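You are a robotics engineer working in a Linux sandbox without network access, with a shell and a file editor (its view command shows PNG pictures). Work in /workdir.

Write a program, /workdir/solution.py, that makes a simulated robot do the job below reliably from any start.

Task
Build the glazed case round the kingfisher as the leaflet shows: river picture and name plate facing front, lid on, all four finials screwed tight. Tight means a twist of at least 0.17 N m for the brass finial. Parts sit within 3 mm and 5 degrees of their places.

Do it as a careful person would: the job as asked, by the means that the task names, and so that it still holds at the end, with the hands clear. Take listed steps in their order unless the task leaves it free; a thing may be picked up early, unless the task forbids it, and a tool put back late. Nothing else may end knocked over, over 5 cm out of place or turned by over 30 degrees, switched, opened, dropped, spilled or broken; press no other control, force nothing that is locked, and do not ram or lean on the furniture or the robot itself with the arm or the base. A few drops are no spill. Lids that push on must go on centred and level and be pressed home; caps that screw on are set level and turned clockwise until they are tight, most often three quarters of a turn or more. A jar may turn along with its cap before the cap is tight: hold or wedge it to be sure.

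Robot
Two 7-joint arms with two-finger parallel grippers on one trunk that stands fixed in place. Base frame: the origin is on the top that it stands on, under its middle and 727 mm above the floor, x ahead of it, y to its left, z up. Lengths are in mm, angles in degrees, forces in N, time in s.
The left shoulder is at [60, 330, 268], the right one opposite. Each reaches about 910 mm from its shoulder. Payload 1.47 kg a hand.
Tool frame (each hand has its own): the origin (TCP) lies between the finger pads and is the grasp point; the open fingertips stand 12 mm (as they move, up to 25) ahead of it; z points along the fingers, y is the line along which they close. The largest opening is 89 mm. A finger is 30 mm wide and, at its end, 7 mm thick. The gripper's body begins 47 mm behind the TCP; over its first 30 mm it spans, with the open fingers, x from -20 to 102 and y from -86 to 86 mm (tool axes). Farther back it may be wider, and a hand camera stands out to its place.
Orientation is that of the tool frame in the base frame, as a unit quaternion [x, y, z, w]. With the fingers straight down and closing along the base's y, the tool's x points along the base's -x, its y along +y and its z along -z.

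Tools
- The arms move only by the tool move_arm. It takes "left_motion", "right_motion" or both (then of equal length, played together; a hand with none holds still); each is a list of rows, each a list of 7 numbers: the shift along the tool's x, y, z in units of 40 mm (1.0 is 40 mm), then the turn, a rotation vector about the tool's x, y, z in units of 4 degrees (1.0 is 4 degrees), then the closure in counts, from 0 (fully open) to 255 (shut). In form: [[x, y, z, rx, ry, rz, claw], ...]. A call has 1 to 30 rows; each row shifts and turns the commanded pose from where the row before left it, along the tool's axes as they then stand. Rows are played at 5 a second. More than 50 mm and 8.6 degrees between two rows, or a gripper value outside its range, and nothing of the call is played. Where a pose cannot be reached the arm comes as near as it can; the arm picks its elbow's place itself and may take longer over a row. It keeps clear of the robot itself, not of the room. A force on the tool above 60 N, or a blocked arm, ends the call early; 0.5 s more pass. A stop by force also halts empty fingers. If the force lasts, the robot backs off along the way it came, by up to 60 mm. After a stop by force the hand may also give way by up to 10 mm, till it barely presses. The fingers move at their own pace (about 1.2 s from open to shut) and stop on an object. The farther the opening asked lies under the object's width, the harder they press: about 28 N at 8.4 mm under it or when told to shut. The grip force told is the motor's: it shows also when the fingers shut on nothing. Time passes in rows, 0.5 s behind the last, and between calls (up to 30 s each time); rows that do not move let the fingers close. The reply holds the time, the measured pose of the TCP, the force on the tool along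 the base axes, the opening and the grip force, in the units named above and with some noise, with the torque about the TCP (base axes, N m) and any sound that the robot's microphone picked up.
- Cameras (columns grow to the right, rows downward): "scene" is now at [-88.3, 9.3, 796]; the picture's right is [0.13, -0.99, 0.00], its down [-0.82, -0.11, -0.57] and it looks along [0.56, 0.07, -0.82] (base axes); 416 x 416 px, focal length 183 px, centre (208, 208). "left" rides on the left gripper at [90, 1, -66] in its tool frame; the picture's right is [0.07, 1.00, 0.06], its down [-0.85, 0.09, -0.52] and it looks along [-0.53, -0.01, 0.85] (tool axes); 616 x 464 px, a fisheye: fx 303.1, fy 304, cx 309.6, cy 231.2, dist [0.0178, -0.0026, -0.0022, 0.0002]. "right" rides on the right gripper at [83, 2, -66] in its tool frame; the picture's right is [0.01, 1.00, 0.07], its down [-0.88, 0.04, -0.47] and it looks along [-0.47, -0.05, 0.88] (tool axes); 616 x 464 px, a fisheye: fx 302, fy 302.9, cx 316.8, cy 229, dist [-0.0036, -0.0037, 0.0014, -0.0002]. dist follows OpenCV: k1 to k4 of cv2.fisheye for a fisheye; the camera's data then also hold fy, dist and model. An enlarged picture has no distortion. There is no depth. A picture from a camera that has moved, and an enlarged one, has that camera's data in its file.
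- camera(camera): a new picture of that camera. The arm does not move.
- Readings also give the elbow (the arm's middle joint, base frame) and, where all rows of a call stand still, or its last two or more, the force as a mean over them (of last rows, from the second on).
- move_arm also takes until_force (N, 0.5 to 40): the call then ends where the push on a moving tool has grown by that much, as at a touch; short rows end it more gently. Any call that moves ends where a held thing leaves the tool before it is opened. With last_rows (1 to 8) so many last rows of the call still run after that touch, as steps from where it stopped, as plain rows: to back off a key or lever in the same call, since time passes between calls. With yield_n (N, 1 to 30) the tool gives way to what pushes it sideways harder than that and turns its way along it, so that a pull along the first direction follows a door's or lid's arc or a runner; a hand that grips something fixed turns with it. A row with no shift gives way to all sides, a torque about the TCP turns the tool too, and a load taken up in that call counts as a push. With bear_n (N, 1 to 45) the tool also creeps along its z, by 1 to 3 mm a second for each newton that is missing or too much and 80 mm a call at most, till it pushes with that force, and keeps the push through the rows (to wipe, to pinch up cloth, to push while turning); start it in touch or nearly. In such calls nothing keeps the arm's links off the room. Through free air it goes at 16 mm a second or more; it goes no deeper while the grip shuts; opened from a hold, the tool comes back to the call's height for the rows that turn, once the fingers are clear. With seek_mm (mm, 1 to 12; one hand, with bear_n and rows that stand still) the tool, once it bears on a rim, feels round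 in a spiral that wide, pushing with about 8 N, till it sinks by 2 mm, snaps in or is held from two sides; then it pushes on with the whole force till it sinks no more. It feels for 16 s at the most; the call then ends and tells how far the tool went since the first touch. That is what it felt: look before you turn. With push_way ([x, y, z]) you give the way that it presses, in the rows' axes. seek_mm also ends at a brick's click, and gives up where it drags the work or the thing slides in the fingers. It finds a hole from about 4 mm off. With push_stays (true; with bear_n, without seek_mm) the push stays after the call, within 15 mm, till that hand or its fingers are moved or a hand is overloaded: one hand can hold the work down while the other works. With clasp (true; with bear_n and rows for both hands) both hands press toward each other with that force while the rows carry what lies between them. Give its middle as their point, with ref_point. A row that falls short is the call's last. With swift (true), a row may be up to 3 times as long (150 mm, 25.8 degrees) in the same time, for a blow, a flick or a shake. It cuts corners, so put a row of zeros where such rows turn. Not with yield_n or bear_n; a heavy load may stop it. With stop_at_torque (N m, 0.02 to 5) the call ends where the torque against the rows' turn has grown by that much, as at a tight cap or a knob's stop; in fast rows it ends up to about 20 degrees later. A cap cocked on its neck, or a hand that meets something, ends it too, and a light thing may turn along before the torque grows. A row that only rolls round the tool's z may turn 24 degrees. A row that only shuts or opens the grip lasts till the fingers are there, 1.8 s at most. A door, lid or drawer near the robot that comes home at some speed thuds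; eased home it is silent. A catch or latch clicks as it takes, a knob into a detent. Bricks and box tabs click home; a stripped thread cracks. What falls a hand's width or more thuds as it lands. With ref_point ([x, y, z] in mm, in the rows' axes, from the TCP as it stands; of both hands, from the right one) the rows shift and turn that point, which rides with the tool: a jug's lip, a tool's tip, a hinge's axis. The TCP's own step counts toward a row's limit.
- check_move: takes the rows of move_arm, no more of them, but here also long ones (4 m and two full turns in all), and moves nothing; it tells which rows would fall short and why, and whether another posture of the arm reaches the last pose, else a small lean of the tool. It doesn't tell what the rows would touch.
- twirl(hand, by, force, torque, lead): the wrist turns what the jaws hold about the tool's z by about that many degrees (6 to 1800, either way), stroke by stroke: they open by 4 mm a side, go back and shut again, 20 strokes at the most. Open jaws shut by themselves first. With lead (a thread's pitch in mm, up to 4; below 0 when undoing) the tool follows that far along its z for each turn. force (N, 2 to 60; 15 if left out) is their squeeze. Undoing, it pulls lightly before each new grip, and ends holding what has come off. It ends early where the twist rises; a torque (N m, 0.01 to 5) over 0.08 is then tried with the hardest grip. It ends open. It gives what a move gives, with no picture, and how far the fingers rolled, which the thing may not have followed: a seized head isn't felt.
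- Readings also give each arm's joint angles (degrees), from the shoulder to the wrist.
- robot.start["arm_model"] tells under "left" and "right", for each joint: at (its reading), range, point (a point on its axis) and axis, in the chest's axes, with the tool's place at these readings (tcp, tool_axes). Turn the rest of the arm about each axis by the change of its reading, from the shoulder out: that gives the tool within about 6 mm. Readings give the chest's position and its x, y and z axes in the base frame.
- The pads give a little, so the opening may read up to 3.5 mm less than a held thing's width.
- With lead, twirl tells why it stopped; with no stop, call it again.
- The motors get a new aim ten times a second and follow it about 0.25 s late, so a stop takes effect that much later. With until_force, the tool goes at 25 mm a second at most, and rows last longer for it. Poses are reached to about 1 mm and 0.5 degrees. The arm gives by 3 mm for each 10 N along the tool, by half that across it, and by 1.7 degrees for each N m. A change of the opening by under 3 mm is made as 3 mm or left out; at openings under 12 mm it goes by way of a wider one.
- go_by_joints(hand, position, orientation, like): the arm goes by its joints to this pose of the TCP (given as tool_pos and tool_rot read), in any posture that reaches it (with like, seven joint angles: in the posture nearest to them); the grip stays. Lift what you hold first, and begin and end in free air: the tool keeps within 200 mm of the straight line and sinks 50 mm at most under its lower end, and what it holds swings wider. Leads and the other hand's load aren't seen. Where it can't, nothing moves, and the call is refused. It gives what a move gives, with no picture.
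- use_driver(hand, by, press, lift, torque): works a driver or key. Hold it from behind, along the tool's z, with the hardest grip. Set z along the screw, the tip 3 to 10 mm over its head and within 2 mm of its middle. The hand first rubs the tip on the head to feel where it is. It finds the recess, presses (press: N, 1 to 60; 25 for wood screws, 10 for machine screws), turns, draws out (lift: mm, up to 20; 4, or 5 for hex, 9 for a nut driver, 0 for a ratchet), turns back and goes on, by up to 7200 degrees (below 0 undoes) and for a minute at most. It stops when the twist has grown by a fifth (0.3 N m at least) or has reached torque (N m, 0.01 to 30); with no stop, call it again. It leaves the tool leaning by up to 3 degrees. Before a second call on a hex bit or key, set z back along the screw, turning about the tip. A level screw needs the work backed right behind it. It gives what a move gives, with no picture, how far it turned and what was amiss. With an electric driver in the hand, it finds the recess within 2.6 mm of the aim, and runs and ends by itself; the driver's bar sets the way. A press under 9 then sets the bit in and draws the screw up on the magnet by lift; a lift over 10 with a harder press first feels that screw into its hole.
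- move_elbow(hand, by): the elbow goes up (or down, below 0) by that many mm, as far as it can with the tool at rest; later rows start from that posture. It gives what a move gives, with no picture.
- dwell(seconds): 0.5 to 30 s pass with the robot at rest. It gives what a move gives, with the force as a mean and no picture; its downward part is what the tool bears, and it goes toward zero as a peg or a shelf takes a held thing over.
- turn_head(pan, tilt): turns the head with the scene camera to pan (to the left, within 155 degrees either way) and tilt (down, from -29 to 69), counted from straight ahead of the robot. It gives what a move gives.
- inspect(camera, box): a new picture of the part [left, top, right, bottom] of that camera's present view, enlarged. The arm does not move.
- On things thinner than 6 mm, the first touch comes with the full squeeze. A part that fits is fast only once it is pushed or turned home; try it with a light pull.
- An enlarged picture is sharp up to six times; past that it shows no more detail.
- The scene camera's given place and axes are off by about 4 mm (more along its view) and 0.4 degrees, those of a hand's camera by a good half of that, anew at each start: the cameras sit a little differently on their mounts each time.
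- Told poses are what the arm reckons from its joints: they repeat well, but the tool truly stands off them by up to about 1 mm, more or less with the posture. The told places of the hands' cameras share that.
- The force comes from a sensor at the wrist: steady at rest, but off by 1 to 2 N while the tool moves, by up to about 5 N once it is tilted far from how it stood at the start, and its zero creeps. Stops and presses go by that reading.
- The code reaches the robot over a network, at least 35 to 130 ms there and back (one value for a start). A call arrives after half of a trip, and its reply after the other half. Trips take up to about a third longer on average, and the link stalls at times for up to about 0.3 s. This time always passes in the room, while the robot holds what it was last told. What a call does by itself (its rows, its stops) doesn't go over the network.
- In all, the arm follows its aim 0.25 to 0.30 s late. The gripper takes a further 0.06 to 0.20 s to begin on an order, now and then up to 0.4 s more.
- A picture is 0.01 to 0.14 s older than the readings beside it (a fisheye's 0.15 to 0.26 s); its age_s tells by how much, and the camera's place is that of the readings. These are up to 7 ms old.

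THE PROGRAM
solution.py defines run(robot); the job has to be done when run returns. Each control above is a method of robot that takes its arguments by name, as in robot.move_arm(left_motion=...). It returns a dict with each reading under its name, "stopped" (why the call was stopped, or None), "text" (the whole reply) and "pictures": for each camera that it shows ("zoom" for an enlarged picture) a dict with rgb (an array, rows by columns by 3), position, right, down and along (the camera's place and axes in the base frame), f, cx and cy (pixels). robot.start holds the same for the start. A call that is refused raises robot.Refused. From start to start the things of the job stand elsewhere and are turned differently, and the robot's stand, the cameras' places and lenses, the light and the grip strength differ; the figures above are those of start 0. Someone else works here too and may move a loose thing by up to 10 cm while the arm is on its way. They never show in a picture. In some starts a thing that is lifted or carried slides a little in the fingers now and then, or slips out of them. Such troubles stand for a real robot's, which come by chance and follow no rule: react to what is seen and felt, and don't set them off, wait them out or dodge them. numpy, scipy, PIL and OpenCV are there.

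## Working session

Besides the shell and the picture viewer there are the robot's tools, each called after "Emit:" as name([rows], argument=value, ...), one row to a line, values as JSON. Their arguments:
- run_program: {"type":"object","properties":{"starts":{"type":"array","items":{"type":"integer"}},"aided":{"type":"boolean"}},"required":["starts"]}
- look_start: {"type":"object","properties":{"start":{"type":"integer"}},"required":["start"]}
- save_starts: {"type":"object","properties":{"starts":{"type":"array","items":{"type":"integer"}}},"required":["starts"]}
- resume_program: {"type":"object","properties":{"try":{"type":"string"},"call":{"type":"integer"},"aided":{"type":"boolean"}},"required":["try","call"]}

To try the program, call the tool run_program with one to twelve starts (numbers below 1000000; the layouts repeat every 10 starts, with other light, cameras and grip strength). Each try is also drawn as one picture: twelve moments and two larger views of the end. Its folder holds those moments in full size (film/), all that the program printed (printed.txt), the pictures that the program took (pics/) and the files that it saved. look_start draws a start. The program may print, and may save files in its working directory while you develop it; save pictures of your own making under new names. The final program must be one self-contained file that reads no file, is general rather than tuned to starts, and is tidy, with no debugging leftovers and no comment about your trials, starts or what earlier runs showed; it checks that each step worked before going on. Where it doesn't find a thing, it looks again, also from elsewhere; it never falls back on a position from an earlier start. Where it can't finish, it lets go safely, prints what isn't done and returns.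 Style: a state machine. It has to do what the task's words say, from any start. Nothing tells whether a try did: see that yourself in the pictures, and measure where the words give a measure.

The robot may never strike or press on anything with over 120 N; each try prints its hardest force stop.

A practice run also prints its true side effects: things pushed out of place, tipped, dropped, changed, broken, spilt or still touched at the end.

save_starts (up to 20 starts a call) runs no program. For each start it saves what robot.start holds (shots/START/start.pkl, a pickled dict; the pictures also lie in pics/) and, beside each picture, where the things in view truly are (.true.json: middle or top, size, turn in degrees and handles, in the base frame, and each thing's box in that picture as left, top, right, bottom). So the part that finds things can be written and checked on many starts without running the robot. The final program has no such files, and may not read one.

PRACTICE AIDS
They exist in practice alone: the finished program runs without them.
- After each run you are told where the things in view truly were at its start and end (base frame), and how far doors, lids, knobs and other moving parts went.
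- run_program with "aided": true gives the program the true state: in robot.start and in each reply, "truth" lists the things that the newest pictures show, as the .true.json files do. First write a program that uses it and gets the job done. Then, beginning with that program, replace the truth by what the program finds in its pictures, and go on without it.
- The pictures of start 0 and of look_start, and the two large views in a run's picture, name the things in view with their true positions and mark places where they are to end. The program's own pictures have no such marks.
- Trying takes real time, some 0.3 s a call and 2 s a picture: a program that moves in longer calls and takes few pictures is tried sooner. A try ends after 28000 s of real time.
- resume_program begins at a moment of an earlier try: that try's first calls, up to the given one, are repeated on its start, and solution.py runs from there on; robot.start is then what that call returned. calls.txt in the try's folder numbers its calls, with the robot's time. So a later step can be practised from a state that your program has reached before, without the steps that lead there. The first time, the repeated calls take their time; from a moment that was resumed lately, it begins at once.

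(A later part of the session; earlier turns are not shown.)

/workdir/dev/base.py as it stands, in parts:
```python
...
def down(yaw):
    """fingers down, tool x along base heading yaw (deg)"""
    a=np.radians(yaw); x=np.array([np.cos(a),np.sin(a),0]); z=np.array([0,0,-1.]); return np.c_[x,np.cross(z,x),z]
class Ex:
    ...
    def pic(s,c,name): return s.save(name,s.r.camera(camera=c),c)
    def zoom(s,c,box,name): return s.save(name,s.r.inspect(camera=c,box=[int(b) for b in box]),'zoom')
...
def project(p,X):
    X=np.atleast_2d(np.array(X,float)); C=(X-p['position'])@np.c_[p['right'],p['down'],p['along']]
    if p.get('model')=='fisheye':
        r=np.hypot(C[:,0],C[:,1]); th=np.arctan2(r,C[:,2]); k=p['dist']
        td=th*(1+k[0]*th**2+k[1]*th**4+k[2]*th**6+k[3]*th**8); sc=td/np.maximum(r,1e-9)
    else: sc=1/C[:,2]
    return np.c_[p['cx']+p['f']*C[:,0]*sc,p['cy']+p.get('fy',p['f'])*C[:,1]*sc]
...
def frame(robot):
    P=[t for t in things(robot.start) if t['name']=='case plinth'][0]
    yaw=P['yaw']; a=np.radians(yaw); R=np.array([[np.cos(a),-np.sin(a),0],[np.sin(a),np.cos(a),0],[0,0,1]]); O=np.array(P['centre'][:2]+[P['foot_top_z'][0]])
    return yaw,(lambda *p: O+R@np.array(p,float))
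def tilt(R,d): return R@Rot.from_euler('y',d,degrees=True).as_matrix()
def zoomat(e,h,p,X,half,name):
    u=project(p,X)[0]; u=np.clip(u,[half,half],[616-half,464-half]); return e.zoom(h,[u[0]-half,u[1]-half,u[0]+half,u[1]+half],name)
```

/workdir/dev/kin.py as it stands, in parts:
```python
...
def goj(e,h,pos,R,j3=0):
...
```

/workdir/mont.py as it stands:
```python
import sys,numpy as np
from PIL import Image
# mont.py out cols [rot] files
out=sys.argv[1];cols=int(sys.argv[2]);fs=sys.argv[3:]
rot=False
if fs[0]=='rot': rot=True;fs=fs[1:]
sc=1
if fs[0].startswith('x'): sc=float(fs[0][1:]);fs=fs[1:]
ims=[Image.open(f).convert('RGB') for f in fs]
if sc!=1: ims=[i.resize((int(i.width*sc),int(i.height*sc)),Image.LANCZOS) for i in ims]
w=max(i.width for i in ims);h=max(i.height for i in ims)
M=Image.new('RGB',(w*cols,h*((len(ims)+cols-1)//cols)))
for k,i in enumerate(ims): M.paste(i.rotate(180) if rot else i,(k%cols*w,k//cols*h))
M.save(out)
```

View /workdir/pics/m.png

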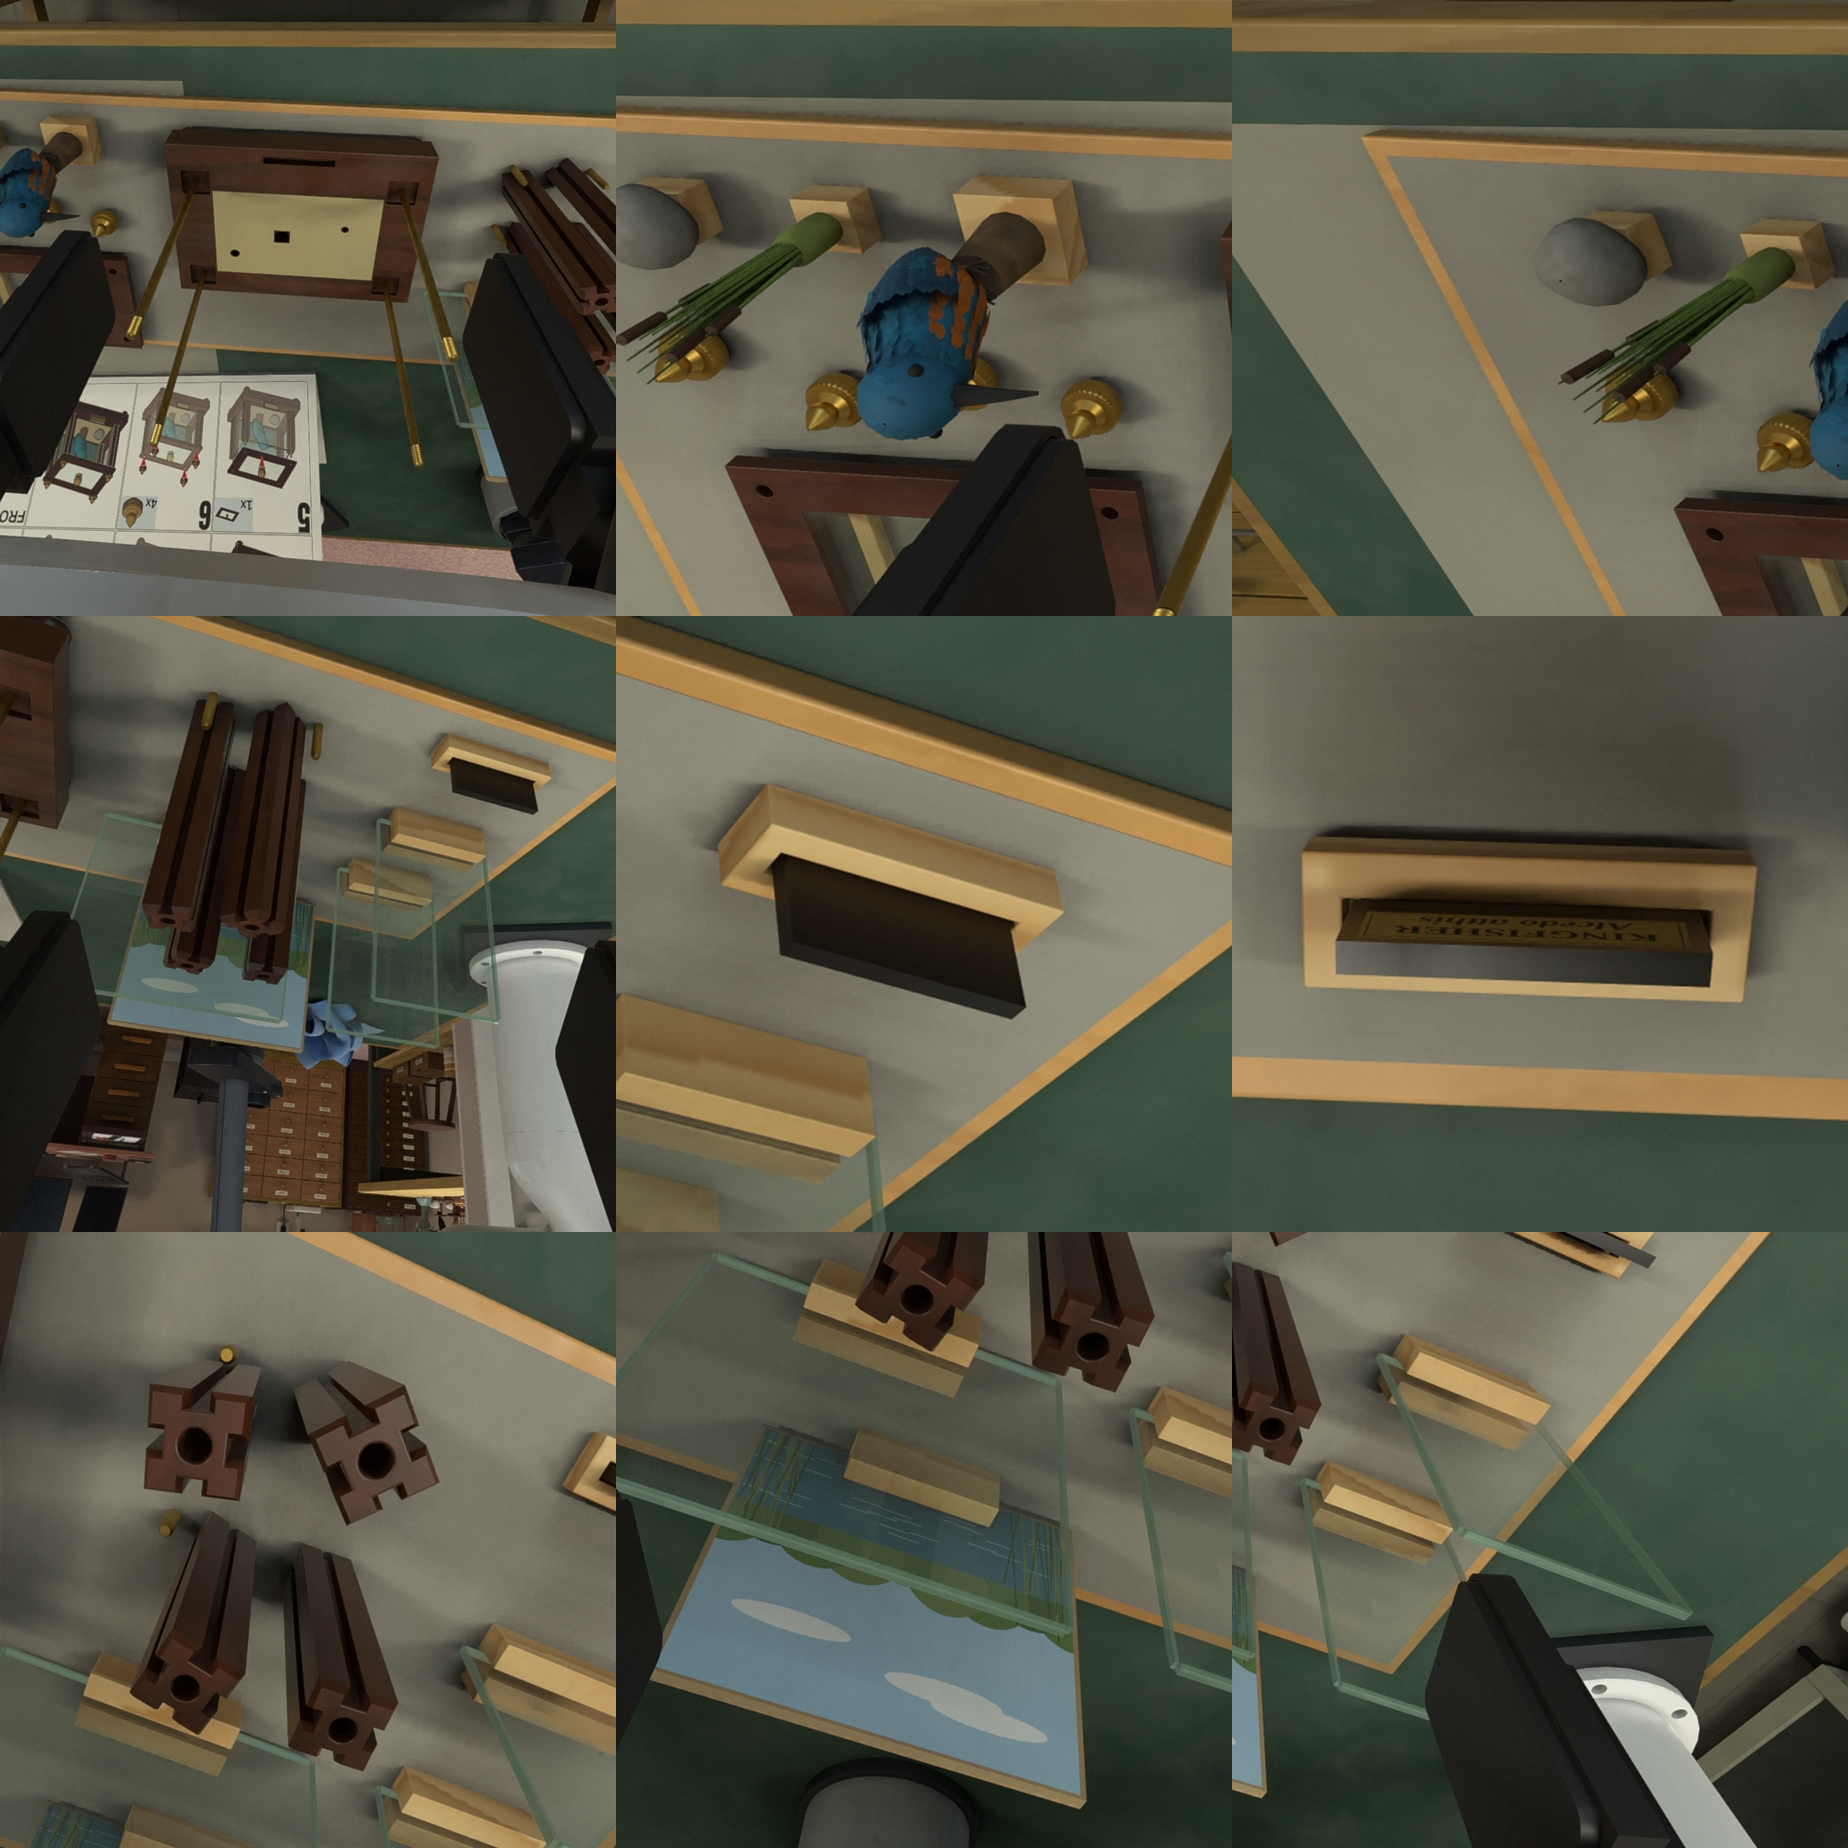

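View /workdir/pics/m2.png

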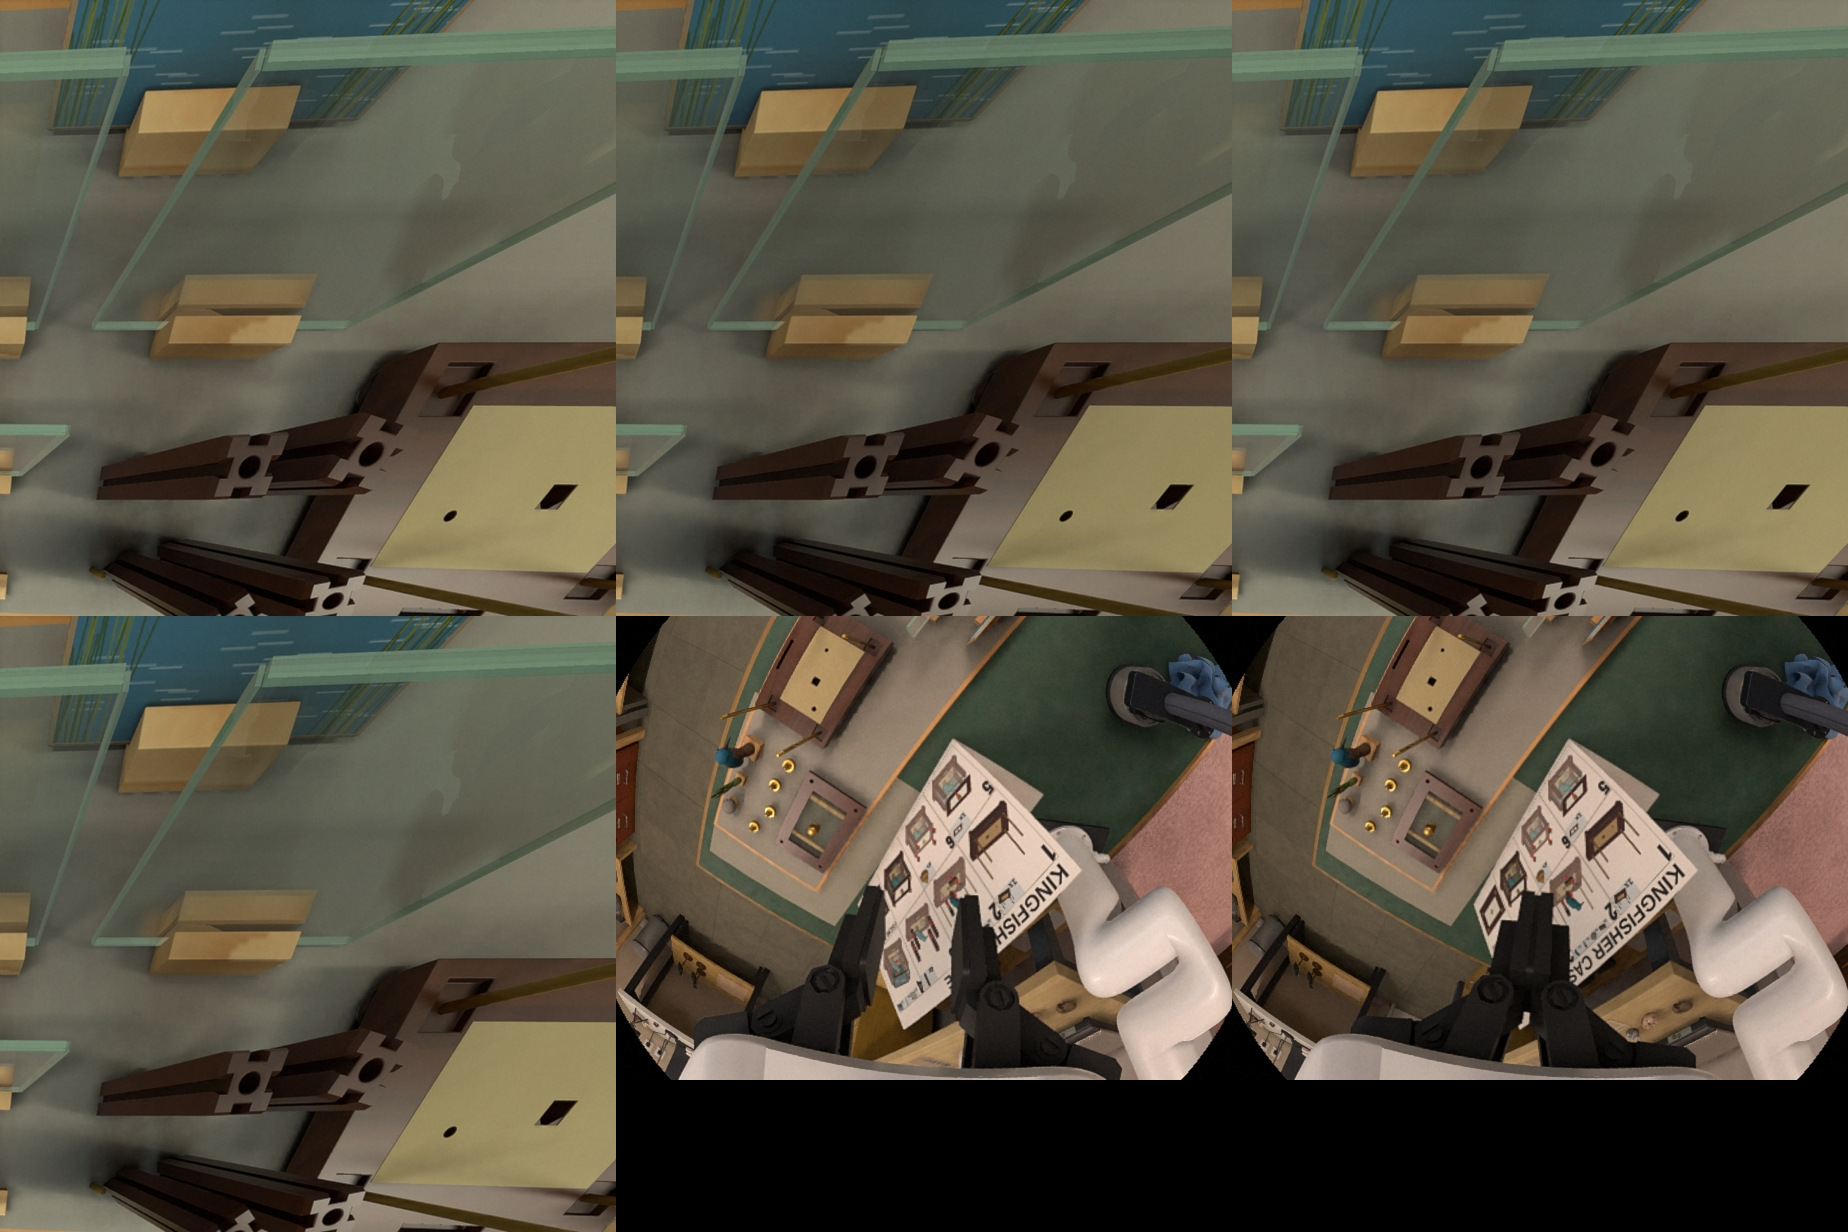

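```bash
cd /workdir; cat > dev/e3.py <<'E'
def aim(e,h,target,R,dist,ang=22):
    """TCP position from which the hand camera sees target at distance dist, ang deg off tool z"""
    c=e.cam[h][0]; a=np.radians(ang)
    return np.array(target)-R@(c+dist*np.array([-np.sin(a),0,np.cos(a)]))
def run(robot):
    e=Ex(robot); yaw,W=frame(robot); t0=time.time()
    goj(e,'right',[350,-450,400],down(-20))
    goj(e,'left',[350,450,400],down(20))
    e.last=robot.turn_head(pan=10,tilt=35)
    for k,(hd,c) in enumerate([(0,0),(0,170),(0,245),(90,170),(180,170)]):
        R=tilt(down(10),35)@Rot.from_euler('z',hd,degrees=True).as_matrix()
        R=Rot.from_euler('z',10,degrees=True).as_matrix()@Rot.from_euler('y',35,degrees=True).as_matrix()@down(-hd)
        C=np.array([250,65,560.])
        goj(e,'left',C+R[:,2]*60,R)
        e.last=robot.move_arm(left_motion=[[0,0,0,0,0,0,c]]); print(c,e.last['left_width'],e.last['left_finger_force'])
        if k==0: p=e.pic('scene','s')
        u=project(p,C)[0]; e.zoom('scene',[u[0]-55,u[1]-55,u[0]+55,u[1]+55],'gp%d'%k)
    e.last=robot.move_arm(left_motion=[[0,0,0,0,0,0,0]])
    for h,sg in(('left',1),('right',-1)):
        d=W(0,0,0)-np.array([60,330*sg,0]); hd=np.degrees(np.arctan2(d[1],d[0]))
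        for k,(dy,tl,dist,ang) in enumerate([(135,0,290,15),(45,0,290,15),(0,0,400,25),(0,20,290,25),(-45,0,290,15),(-90,-20,330,15),(-135,0,290,15),(-135,0,330,35)]):
            R=tilt(down(hd+dy*sg),tl)
            goj(e,h,aim(e,h,W(0,0,35),R,dist,ang),R)
            e.last=robot.dwell(seconds=.5)
            p=e.pic(h,'c%s%d'%(h,k))
            zoomat(e,h,p,W(0,5,35),85,'cz%s%d'%(h,k))
            zoomat(e,h,p,W(0,5,100),200,'cw%s%d'%(h,k))
        e.last=robot.move_arm(**{h+'_motion':[[0,0,0,0,0,0,200]]})
        e.zoom(h,[230,250,390,410],'fing'+h)
        goj(e,h,[350,450*sg,400],down(20*sg))
    print('real',time.time()-t0)
E
cat dev/base.py dev/kin.py dev/e3.py > solution.py
```

```text
(no output)
```

Emit:
run_program(starts=[7], aided=true)

```text
start 7: the program ran to its end; ended at 107 s after 106 calls; force stops 0; side effects: none; picture: runs/006_start7/film.png
truly, at the start (base frame, mm): case plinth middle [445.0, 30.0, 90.0], turned 44.0 degrees; grooved pillar middle [356.0, -125.0, 67.0], turned -136.0 degrees; grooved pillar middle [331.0, -162.0, 67.0], turned 99.0 degrees; grooved pillar middle [310.0, -99.0, 67.0], turned -125.0 degrees; grooved pillar middle [271.0, -124.0, 67.0], turned 16.0 degrees; painted backdrop middle [240.0, -39.0, 68.0], turned 44.0 degrees; narrow pane middle [138.0, -140.0, 68.0], turned 44.0 degrees; narrow pane middle [189.0, -193.0, 68.0], turned 44.0 degrees; wide pane middle [165.0, -16.0, 68.0], turned 44.0 degrees; kingfisher middle [608.0, 108.0, 65.0], turned 44.0 degrees; reed tuft middle [671.0, 170.0, 55.0], turned 32.0 degrees; river pebble middle [718.0, 215.0, 23.0], turned 31.0 degrees; kingfisher name plate middle [250.0, -248.0, 22.0], turned -136.0 degrees; case lid middle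 [535.0, 296.0, 26.0], turned 44.0 degrees; brass finial middle [559.0, 162.0, 17.0], turned 159.0 degrees; brass finial middle [602.0, 188.0, 17.0], turned -10.0 degrees
truly, at the end (base frame, mm): case plinth middle [445.0, 30.0, 90.0], turned 44.0 degrees; grooved pillar middle [356.0, -125.0, 67.0], turned -136.0 degrees; grooved pillar middle [331.0, -162.0, 67.0], turned 99.0 degrees; grooved pillar middle [310.0, -99.0, 67.0], turned -125.0 degrees; grooved pillar middle [271.0, -124.0, 67.0], turned 16.0 degrees; painted backdrop middle [240.0, -39.0, 68.0], turned 44.0 degrees; narrow pane middle [138.0, -140.0, 68.0], turned 44.0 degrees; narrow pane middle [189.0, -193.0, 68.0], turned 44.0 degrees; wide pane middle [165.0, -16.0, 68.0], turned 44.0 degrees; kingfisher middle [608.0, 108.0, 65.0], turned 44.0 degrees; reed tuft middle [671.0, 170.0, 55.0], turned 32.0 degrees; river pebble middle [718.0, 215.0, 23.0], turned 31.0 degrees; kingfisher name plate middle [250.0, -248.0, 22.0], turned -136.0 degrees; case lid middle [535.0, 296.0, 26.0], turned 44.0 degrees; brass finial middle [559.0, 162.0, 17.0], turned 159.0 degrees; brass finial middle [602.0, 188.0, 17.0], turned -10.0 degrees
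2. 74. -1. 86.  0.] err [ 0.3 -0.5 -0.5] [ 0.18 -0.18  0.14] dt 2.6 None
goj left [421.  51. 234.] True [ 38. -16.   0. 139.   0.  37.  -0.] [ 35. -16.   3. 139.   1.  36.  -1.] err [ 0.   0.1 -0.2] [-0.03  0.11  0.1 ] dt 3.0 None
goj left [445.  41. 251.] True [ 37.   2.   0. 111.   0.  67. -46.] [ 37.   2.  -0. 112.   0.  67. -46.] err [ 0.4  0.1 -0. ] [0.16 0.01 0.1 ] dt 2.6 None
goj left [394. -38. 274.] True [ 57.   8.   0. 100. -19.  79. -66.] [ 55.   8.   1. 100. -19.  79. -66.] err [-0.2  0.3 -0.3] [ 0.14  0.06 -0.04] dt 2.1 None
goj left [456.  30. 251.] True [  37.    4.    0.  108.    0.   68. -136.] [  40.    4.   -3.  108.    0.   68. -136.] err [-0.1  0.1 -0.5] [-0.24  0.21  0.08] dt 3.1 None
goj left [342.  16. 241.] True [  48.   -9.    0.  125.   -0.   64. -125.] [  45.  -10.    3.  125.    0.   64. -125.] err [-0.3  0.4 -0.4] [-0.01  0.23 -0.04] dt 2.2 None
goj left [350 450 400] True [-22. -30.   0. 116.  -0.  93.  -2.] [-22. -30.  -0. 116.   0.  94.  -2.] err [-0.1  0.   0.4] [ 0.27 -0.19 -0.28] dt 3.6 None
goj right [451.  46. 253.] True [ 44.  13.   0.  96.   0.  70. 136.] [ 40.  13.   4.  96.  -1.  70. 136.] err [-0.4  0.4 -0.6] [0.   0.   0.02] dt 3.5 None
goj right [429.  36. 253.] True [ 45.   9.   0. 102.   0.  69.  47.] [ 39.   9.   6. 102.  -1.  69.  47.] err [-0.3  0.1  0.1] [-0.   -0.11  0.03] dt 3.6 None
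goj right [498.  87. 336.] True [44. 29.  0. 60.  0. 91.  1.] [43. 29.  1. 60. -1. 91.  1.] err [0.3 0.2 0.5] [-0.11 -0.04 -0.1 ] dt 2.7 None
goj right [414.   8. 235.] True [ 44.  -9.   0. 133.  -0.  36.   1.] [ 42.  -9.   2. 133.  -0.  36.   1.] err [-0.2  0.2 -0. ] [ 0.03  0.19 -0.02] dt 3.2 None
goj right [439.  14. 253.] True [ 42.   7.   0. 104.   0.  69. -46.] [ 41.   7.   1. 104.  -0.  69. -46.] err [ 0.3 -0.2 -0.4] [0.   0.16 0.02] dt 2.8 None
goj right [386.  86. 279.] True [ 60.  14.   0.  92. -19.  81. -69.] [ 61.  14.  -1.  92. -19.  81. -68.] err [ 0.3 -0.  -0.2] [0.17 0.14 0.01] dt 2.4 None
goj right [461.  24. 253.] True [  41.   12.    0.   98.    0.   70. -137.] [  42.   11.   -0.   99.   -0.   70. -137.] err [-0.5 -0.5  0.2] [ 0.    0.23 -0.09] dt 3.2 None
goj right [347.  28. 243.] True [  51.   -3.    0.  117.    0.   65. -127.] [  46.   -2.    5.  117.    0.   65. -127.] err [ 1.  -0.2  0.4] [ 0.11 -0.    0.03] dt 2.9 None
goj right [ 350 -450  400] True [-22. -30.   0. 116.   0.  93.  -2.] [-22. -30.  -0. 116.   0.  94.  -2.] err [-0.6 -0.3 -0.3] [-0.27 -0.19  0.17] dt 3.6 None
real 141.37231922149658
```

```bash
cd /workdir/runs/006_start7; python3 ../../mont.py ../../pics/m.png 3 x1.4 gp?.png; python3 ../../mont.py ../../pics/m2.png 3 czleft0.png cwleft0.png czright1.png cwright3.png fingleft.png fingright.png
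```

```text
(no output)
```

View /workdir/pics/m.png

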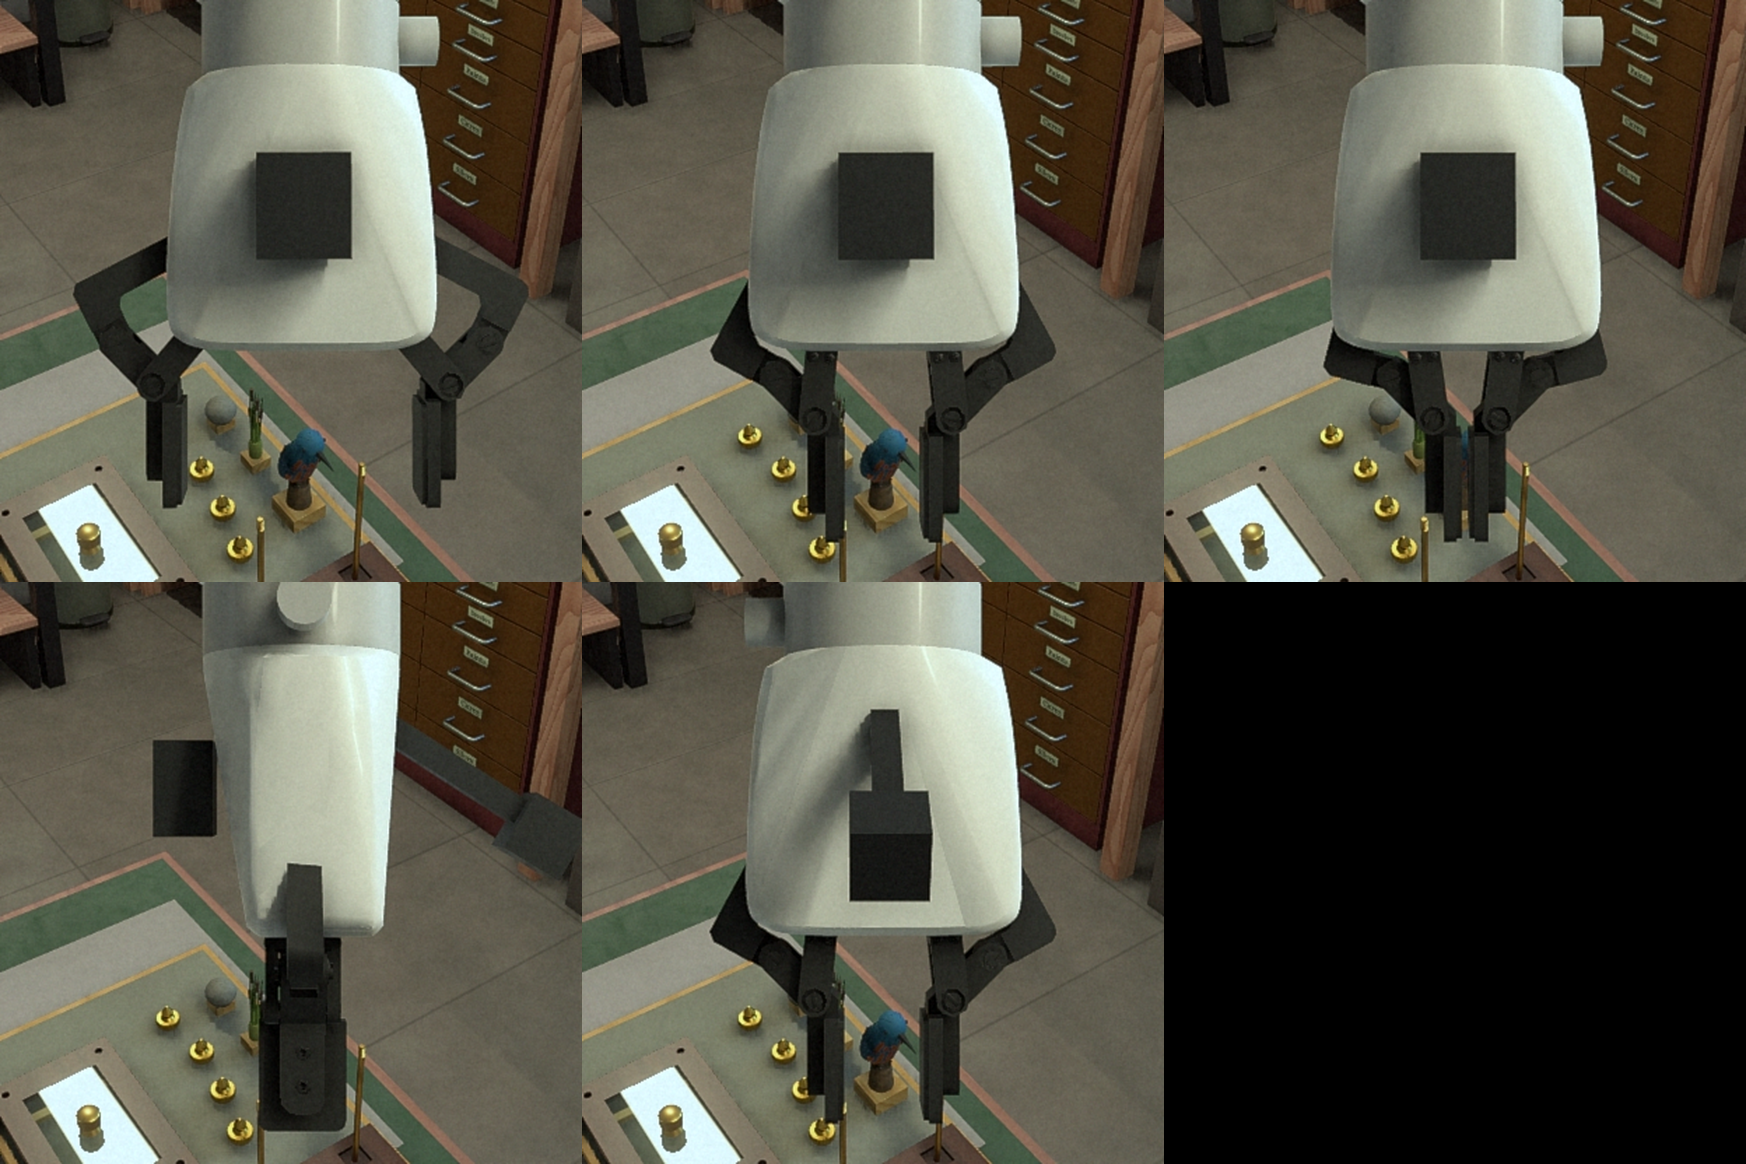

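View /workdir/pics/m2.png

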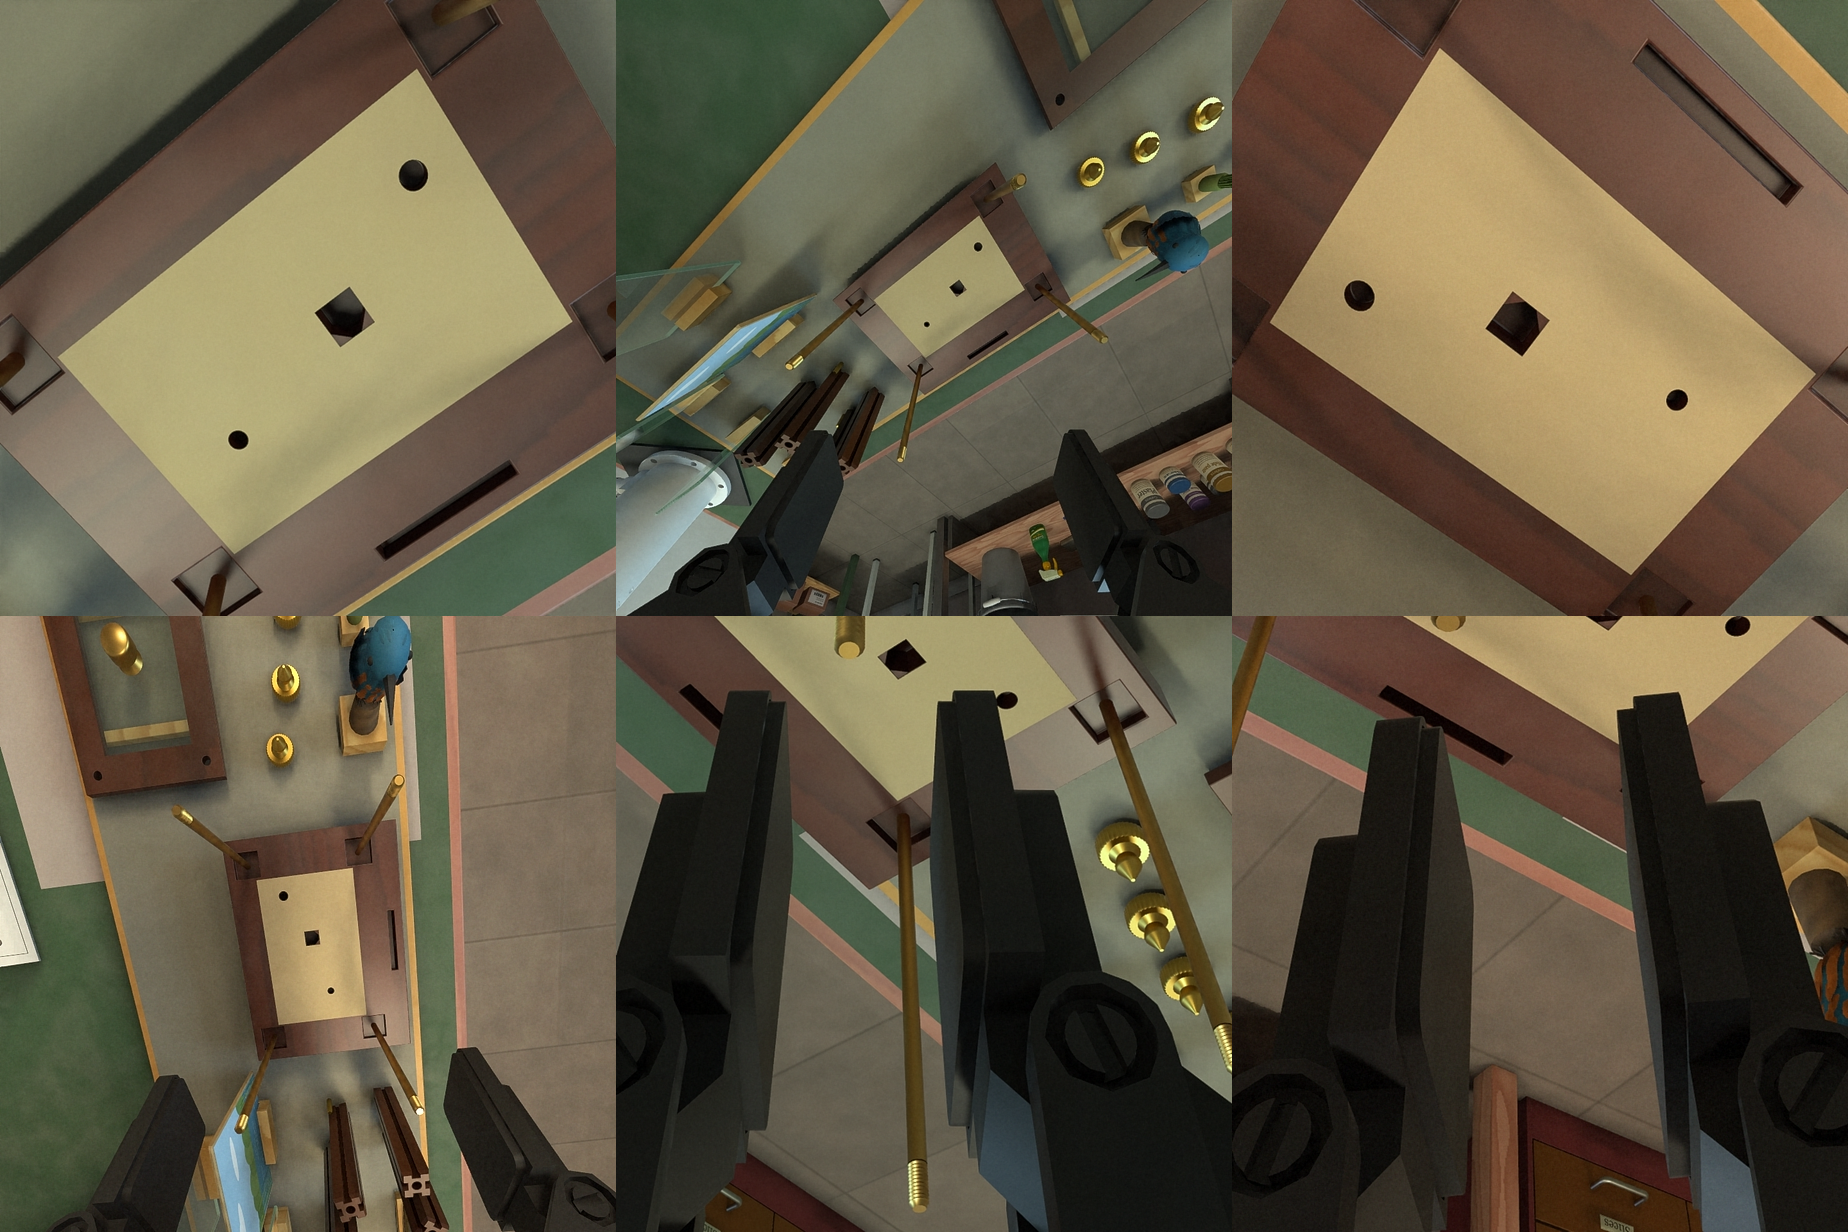

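```bash
cd /workdir; cat > dev/cal0.py <<'E'
import sys; sys.path.insert(0,'dev')
from base import *
from scipy.optimize import least_squares
from scipy.ndimage import map_coordinates, gaussian_filter
def feats(p):
    im=p['rgb'].astype(float); g=gaussian_filter(im[...,1],1.0)
    lab=cv2.cvtColor(p['rgb'],cv2.COLOR_RGB2LAB).astype(float)
    ref=np.median(lab[250:370,250:370].reshape(-1,3),0)
    m=(np.linalg.norm((gaussian_filter(lab,(1,1,0))-ref)*[.4,1,1],axis=2)<16).astype(np.uint8)
    cs,hi=cv2.findContours(m,cv2.RETR_CCOMP,cv2.CHAIN_APPROX_NONE)
    i=max(range(len(cs)),key=lambda i:cv2.contourArea(cs[i]))
    q=cv2.approxPolyDP(cv2.convexHull(cs[i]),20,True)[:,0].astype(float)
    if len(q)!=4: return None
    L=[]
    for a,b in zip(q,np.roll(q,-1,0)):
        t=(b-a)/np.linalg.norm(b-a); n=np.array([-t[1],t[0]]); P=a+np.linspace(.08,.92,60)[:,None]*(b-a)
        s=np.arange(-6,6.01,.25); S=P[:,None]+s[None,:,None]*n
        v=map_coordinates(g,[S[...,1],S[...,0]],order=3); d=np.abs(np.gradient(v,axis=1)); d=np.maximum(d-.5*d.max(1)[:,None],0)
        Q=P+((d*s).sum(1)/d.sum(1))[:,None]*n
        l=cv2.fitLine(Q.astype(np.float32),cv2.DIST_WELSCH,0,.01,.001)[:,0]; L.append([-l[1],l[0],l[1]*l[2]-l[0]*l[3]])
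    C=[np.cross(L[k-1],L[k]) for k in range(4)]; C=np.array([c[:2]/c[2] for c in C])
    H=sorted([cs[j] for j in range(len(cs)) if hi[0][j][3]==i and cv2.contourArea(cs[j])>60],key=cv2.contourArea)
    if len(H)!=3: return None
    Hc=[]
    for h in H:
        M=cv2.moments(h); Hc.append([M['m10']/M['m00'],M['m01']/M['m00']])
    Hc=np.array(Hc)
    k=np.argmin(np.linalg.norm(C-Hc[1],axis=1)); C=np.roll(C,-k,0)
    if np.cross(C[1]-C[0],C[2]-C[1])>0: C=C[[0,3,2,1]]
    return np.r_[C,Hc]
if __name__=='__main__':
  import warnings; warnings.simplefilter('ignore')
  np.set_printoptions(precision=2,suppress=True,linewidth=150)
  out={}
  for h in('left','right'):
    V=[]
    for k in range(8):
        p,_,l=pickle.load(open(f'runs/006_start7/cz{h}{k}.pkl','rb')); f=feats(p)
        R=Rot.from_quat(l[h+'_tool_rot']).as_matrix(); M=np.c_[p['right'],p['down'],p['along']]
        print(k,f is not None,R.T@(p['position']-l[h+'_tool_pos']),np.degrees(Rot.from_matrix(R.T@M).as_rotvec()),p['f'],p['cx'],p['cy'])
        if f is not None: V.append((p,R,M,f))
    def res(x,free=True):
        dc,dw,o,yaw,a,b=x[:3],np.radians(x[3:6]),x[6:9],np.radians(x[9]),x[10],x[11]
        L=np.r_[[[a,b],[-a,b],[-a,-b],[a,-b]],x[12:18].reshape(3,2)]
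        X=o+np.c_[L,np.zeros(7)]@Rot.from_rotvec([x[18]/57.3,x[19]/57.3,yaw]).as_matrix().T
        r=[]
        for p,R,M,f in V:
            C=(X-p['position']-R@dc)@(Rot.from_rotvec(R@dw).as_matrix()@M)
            r.append(((f-[p['cx'],p['cy']])/(p['f']*(1+x[20]/100))-C[:,:2]/C[:,2:])*C[:,2:])
        return np.r_[np.ravel(r),x[18:21]*w]
    for w in ([100,100,100],[.01,.01,100],[.01,.01,.01]):
        s=least_squares(res,np.r_[np.zeros(6),440,35,35,44,67,42,np.zeros(9)])
        print(h,'dc',s.x[:3],'dw',s.x[3:6],'o',s.x[6:10],s.x[10:18],s.x[18:],'rms',np.sqrt(np.mean(s.fun**2)))
        if w[0]==100: out[h]=s.x; r=s.fun[:-3].reshape(-1,7,2); print(r.mean(1).T,r.std(1).T,sep='\n')
  pickle.dump(out,open('dev/cal7.pkl','wb'))
E
python3 dev/cal0.py
```

```text
0 True [ 85.69   1.22 -68.94] [-22.85 -19.53  87.2 ] 928.5 362.4 555.2
1 True [ 85.73   1.62 -69.01] [-23.03 -19.54  87.21] 937.3 370.0 530.8
2 True [ 85.57   1.6  -68.94] [-23.06 -19.46  87.16] 990.5 361.8 342.5
3 True [ 85.69   1.6  -68.78] [-22.99 -19.42  87.22] 992.0 357.9 330.9
4 True [ 85.66   1.43 -68.57] [-22.93 -19.32  87.24] 942.4 343.0 522.8
5 True [ 85.7    1.48 -68.86] [-22.81 -19.4   87.27] 938.6 335.3 533.0
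6 True [ 85.28   1.76 -68.66] [-22.76 -19.46  87.3 ] 932.2 339.3 551.1
7 True [ 85.62   1.66 -68.88] [-22.76 -19.5   87.22] 964.9 343.0 165.1
left dc [-42.46  -1.16 130.8 ] dw [ -4.17 -30.64   2.67] o [436.55  30.91 152.56  42.74] [14.68  6.48 -7.83 -1.61 13.55  4.23  5.02  0.18] [-0.  0.  0.] rms 14.331195401150971
[[  7.47   3.24   1.35  -3.69  -6.43  -1.     0.31  -1.23]
 [  4.38  -0.96  25.47  -6.44   3.16   0.15   8.8  -34.55]]
[[ 2.96  1.82 11.86  2.57  2.65 16.76  3.13  9.18]
 [ 1.64  1.96 10.07  1.99  1.87 21.47  1.52 11.72]]
left dc [-40.    -1.36 130.55] dw [ -4.22 -29.86   2.66] o [436.63  31.1  149.47  43.08] [16.15  6.88 -8.8  -1.7  14.64  4.4   5.02  0.23] [ 5.  16.2  0. ] rms 14.243808319964911
left dc [101.9   -7.28  -5.54] dw [ -0.92 -25.53   0.46] o [433.68  32.75 163.66  45.76] [ 20.5    9.45 -11.99  -2.35  16.35   5.29   4.12  -0.01] [ -1.62  13.31 195.4 ] rms 13.489386502250868
0 True [ 91.14   5.61 -66.  ] [-25.63 -24.77  93.28] 984.1 308.9 626.3
1 True [ 91.02   5.91 -65.98] [-25.68 -25.    93.43] 977.2 335.7 629.4
2 True [ 91.23   5.58 -65.64] [-25.78 -25.11  93.35] 1043.0 313.0 450.1
3 True [ 91.14   5.88 -66.09] [-25.75 -25.06  93.38] 1043.0 320.4 450.4
4 False [ 91.13   5.51 -66.16] [-25.61 -25.02  93.28] 960.1 339.3 650.6
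5 True [ 91.04   5.85 -66.03] [-25.38 -25.04  93.3 ] 964.2 320.3 650.7
6 True [ 91.18   5.7  -65.96] [-25.4  -24.92  93.32] 963.5 305.3 653.7
7 False [ 91.05   5.81 -66.3 ] [-25.42 -24.92  93.23] 1063.9 266.9 259.6
right dc [-2.89 -1.27  0.87] dw [-0.04  0.3   0.05] o [439.05  34.05  39.38  44.17] [ 65.89  41.77 -38.96 -11.13  50.13  20.41  11.18   0.07] [-0.  0.  0.] rms 0.10838448039233528
[[ 0.07 -0.03 -0.05  0.08  0.06 -0.12]
 [ 0.04 -0.03  0.04 -0.02 -0.02 -0.01]]
[[0.07 0.15 0.06 0.06 0.05 0.04]
 [0.15 0.11 0.06 0.07 0.13 0.11]]
right dc [-2.81 -1.24  1.21] dw [-0.03  0.25  0.04] o [439.09  34.08  39.54  44.17] [ 65.79  41.71 -38.92 -11.1   50.03  20.4   11.12   0.07] [-0.01  0.24  0.  ] rms 0.09549545705109672
right dc [-2.5  -1.24  0.88] dw [-0.04  0.24  0.04] o [439.09  34.08  39.68  44.17] [ 65.71  41.66 -38.88 -11.09  49.97  20.37  11.11   0.07] [-0.03  0.22  0.24] rms 0.09465610511519314
```

```bash
cd /workdir; python3 - <<'E'
s=open('dev/cal0.py').read()
s=s.replace("    Hc=np.array(Hc)\n","    Hc=np.array(Hc); o=np.argsort(np.linalg.norm(Hc-C.mean(0),axis=1)); Hc=Hc[o[[1,2,0]]]\n")
s=s.replace("if f is not None: V.append((p,R,M,f))","if f is not None: V.append((p,R,M,f))\n        if f is not None and h=='left': print(np.round(f).ravel())")
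s=s.replace("print(k,f is not None,R.T","0 and print(k,f is not None,R.T")
open('dev/cal0.py','w').write(s)
E
python3 dev/cal0.py; cd runs/006_start7; python3 ../../mont.py ../../pics/m2.png 4 x0.5 czleft?.png czright?.png
```

```text
[416.  68.  57. 357. 234. 554. 572. 321. 238. 440. 413. 175. 344. 317.]
[ 62. 249. 337. 568. 546. 431. 291.  58. 420. 421. 155. 249. 294. 315.]
[147. 391. 456. 428. 498. 249. 161. 202. 417. 310. 190. 351. 290. 318.]
[ 77. 430. 516. 488. 564. 212. 110. 144. 456. 302. 139. 366. 281. 316.]
[240. 553. 581. 325. 430.  79.  68. 360. 410. 234. 237. 481. 295. 363.]
[399. 486. 496. 174. 217. 129. 189. 462. 308. 229. 354. 451. 318. 362.]
[551. 426. 302.  42.  67. 238. 338. 565. 211. 251. 468. 426. 344. 366.]
[527. 354. 302.  73.  93. 218. 335. 462. 221. 226. 452. 354. 340. 310.]
left dc [-0.21 -0.63  0.29] dw [0.06 0.11 0.05] o [439.66  34.66  39.    44.22] [ 65.91  41.81 -38.95 -11.14  50.1   20.42  11.14   0.04] [-0.  0.  0.] rms 0.10750410933866691
[[-0.11 -0.01  0.08  0.08 -0.04 -0.1   0.19 -0.1 ]
 [-0.04 -0.07  0.09 -0.01 -0.02 -0.03  0.12 -0.04]]
[[0.05 0.05 0.07 0.06 0.02 0.03 0.02 0.08]
 [0.07 0.07 0.05 0.02 0.06 0.11 0.06 0.13]]
left dc [-0.39 -0.62  0.17] dw [0.06 0.15 0.05] o [439.7   34.69  38.87  44.23] [ 65.96  41.82 -39.01 -11.14  50.12  20.45  11.11   0.04] [-0.03  0.23 -0.  ] rms 0.09369186729878591
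left dc [-0.41 -0.62  0.21] dw [0.06 0.16 0.05] o [439.7   34.69  38.87  44.23] [ 65.96  41.82 -39.02 -11.14  50.12  20.45  11.11   0.04] [-0.03  0.23 -0.02] rms 0.09368672560263237
right dc [-2.89 -1.27  0.87] dw [-0.04  0.3   0.05] o [439.05  34.05  39.38  44.17] [ 65.89  41.77 -38.96 -11.13  50.13  20.41  11.18   0.07] [-0.  0.  0.] rms 0.10838448039233528
[[ 0.07 -0.03 -0.05  0.08  0.06 -0.12]
 [ 0.04 -0.03  0.04 -0.02 -0.02 -0.01]]
[[0.07 0.15 0.06 0.06 0.05 0.04]
 [0.15 0.11 0.06 0.07 0.13 0.11]]
right dc [-2.81 -1.24  1.21] dw [-0.03  0.25  0.04] o [439.09  34.08  39.54  44.17] [ 65.79  41.71 -38.92 -11.1   50.03  20.4   11.12   0.07] [-0.01  0.24  0.  ] rms 0.09549545705109672
right dc [-2.5  -1.24  0.88] dw [-0.04  0.24  0.04] o [439.09  34.08  39.68  44.17] [ 65.71  41.66 -38.88 -11.09  49.97  20.37  11.11   0.07] [-0.03  0.22  0.24] rms 0.09465610511519314
```

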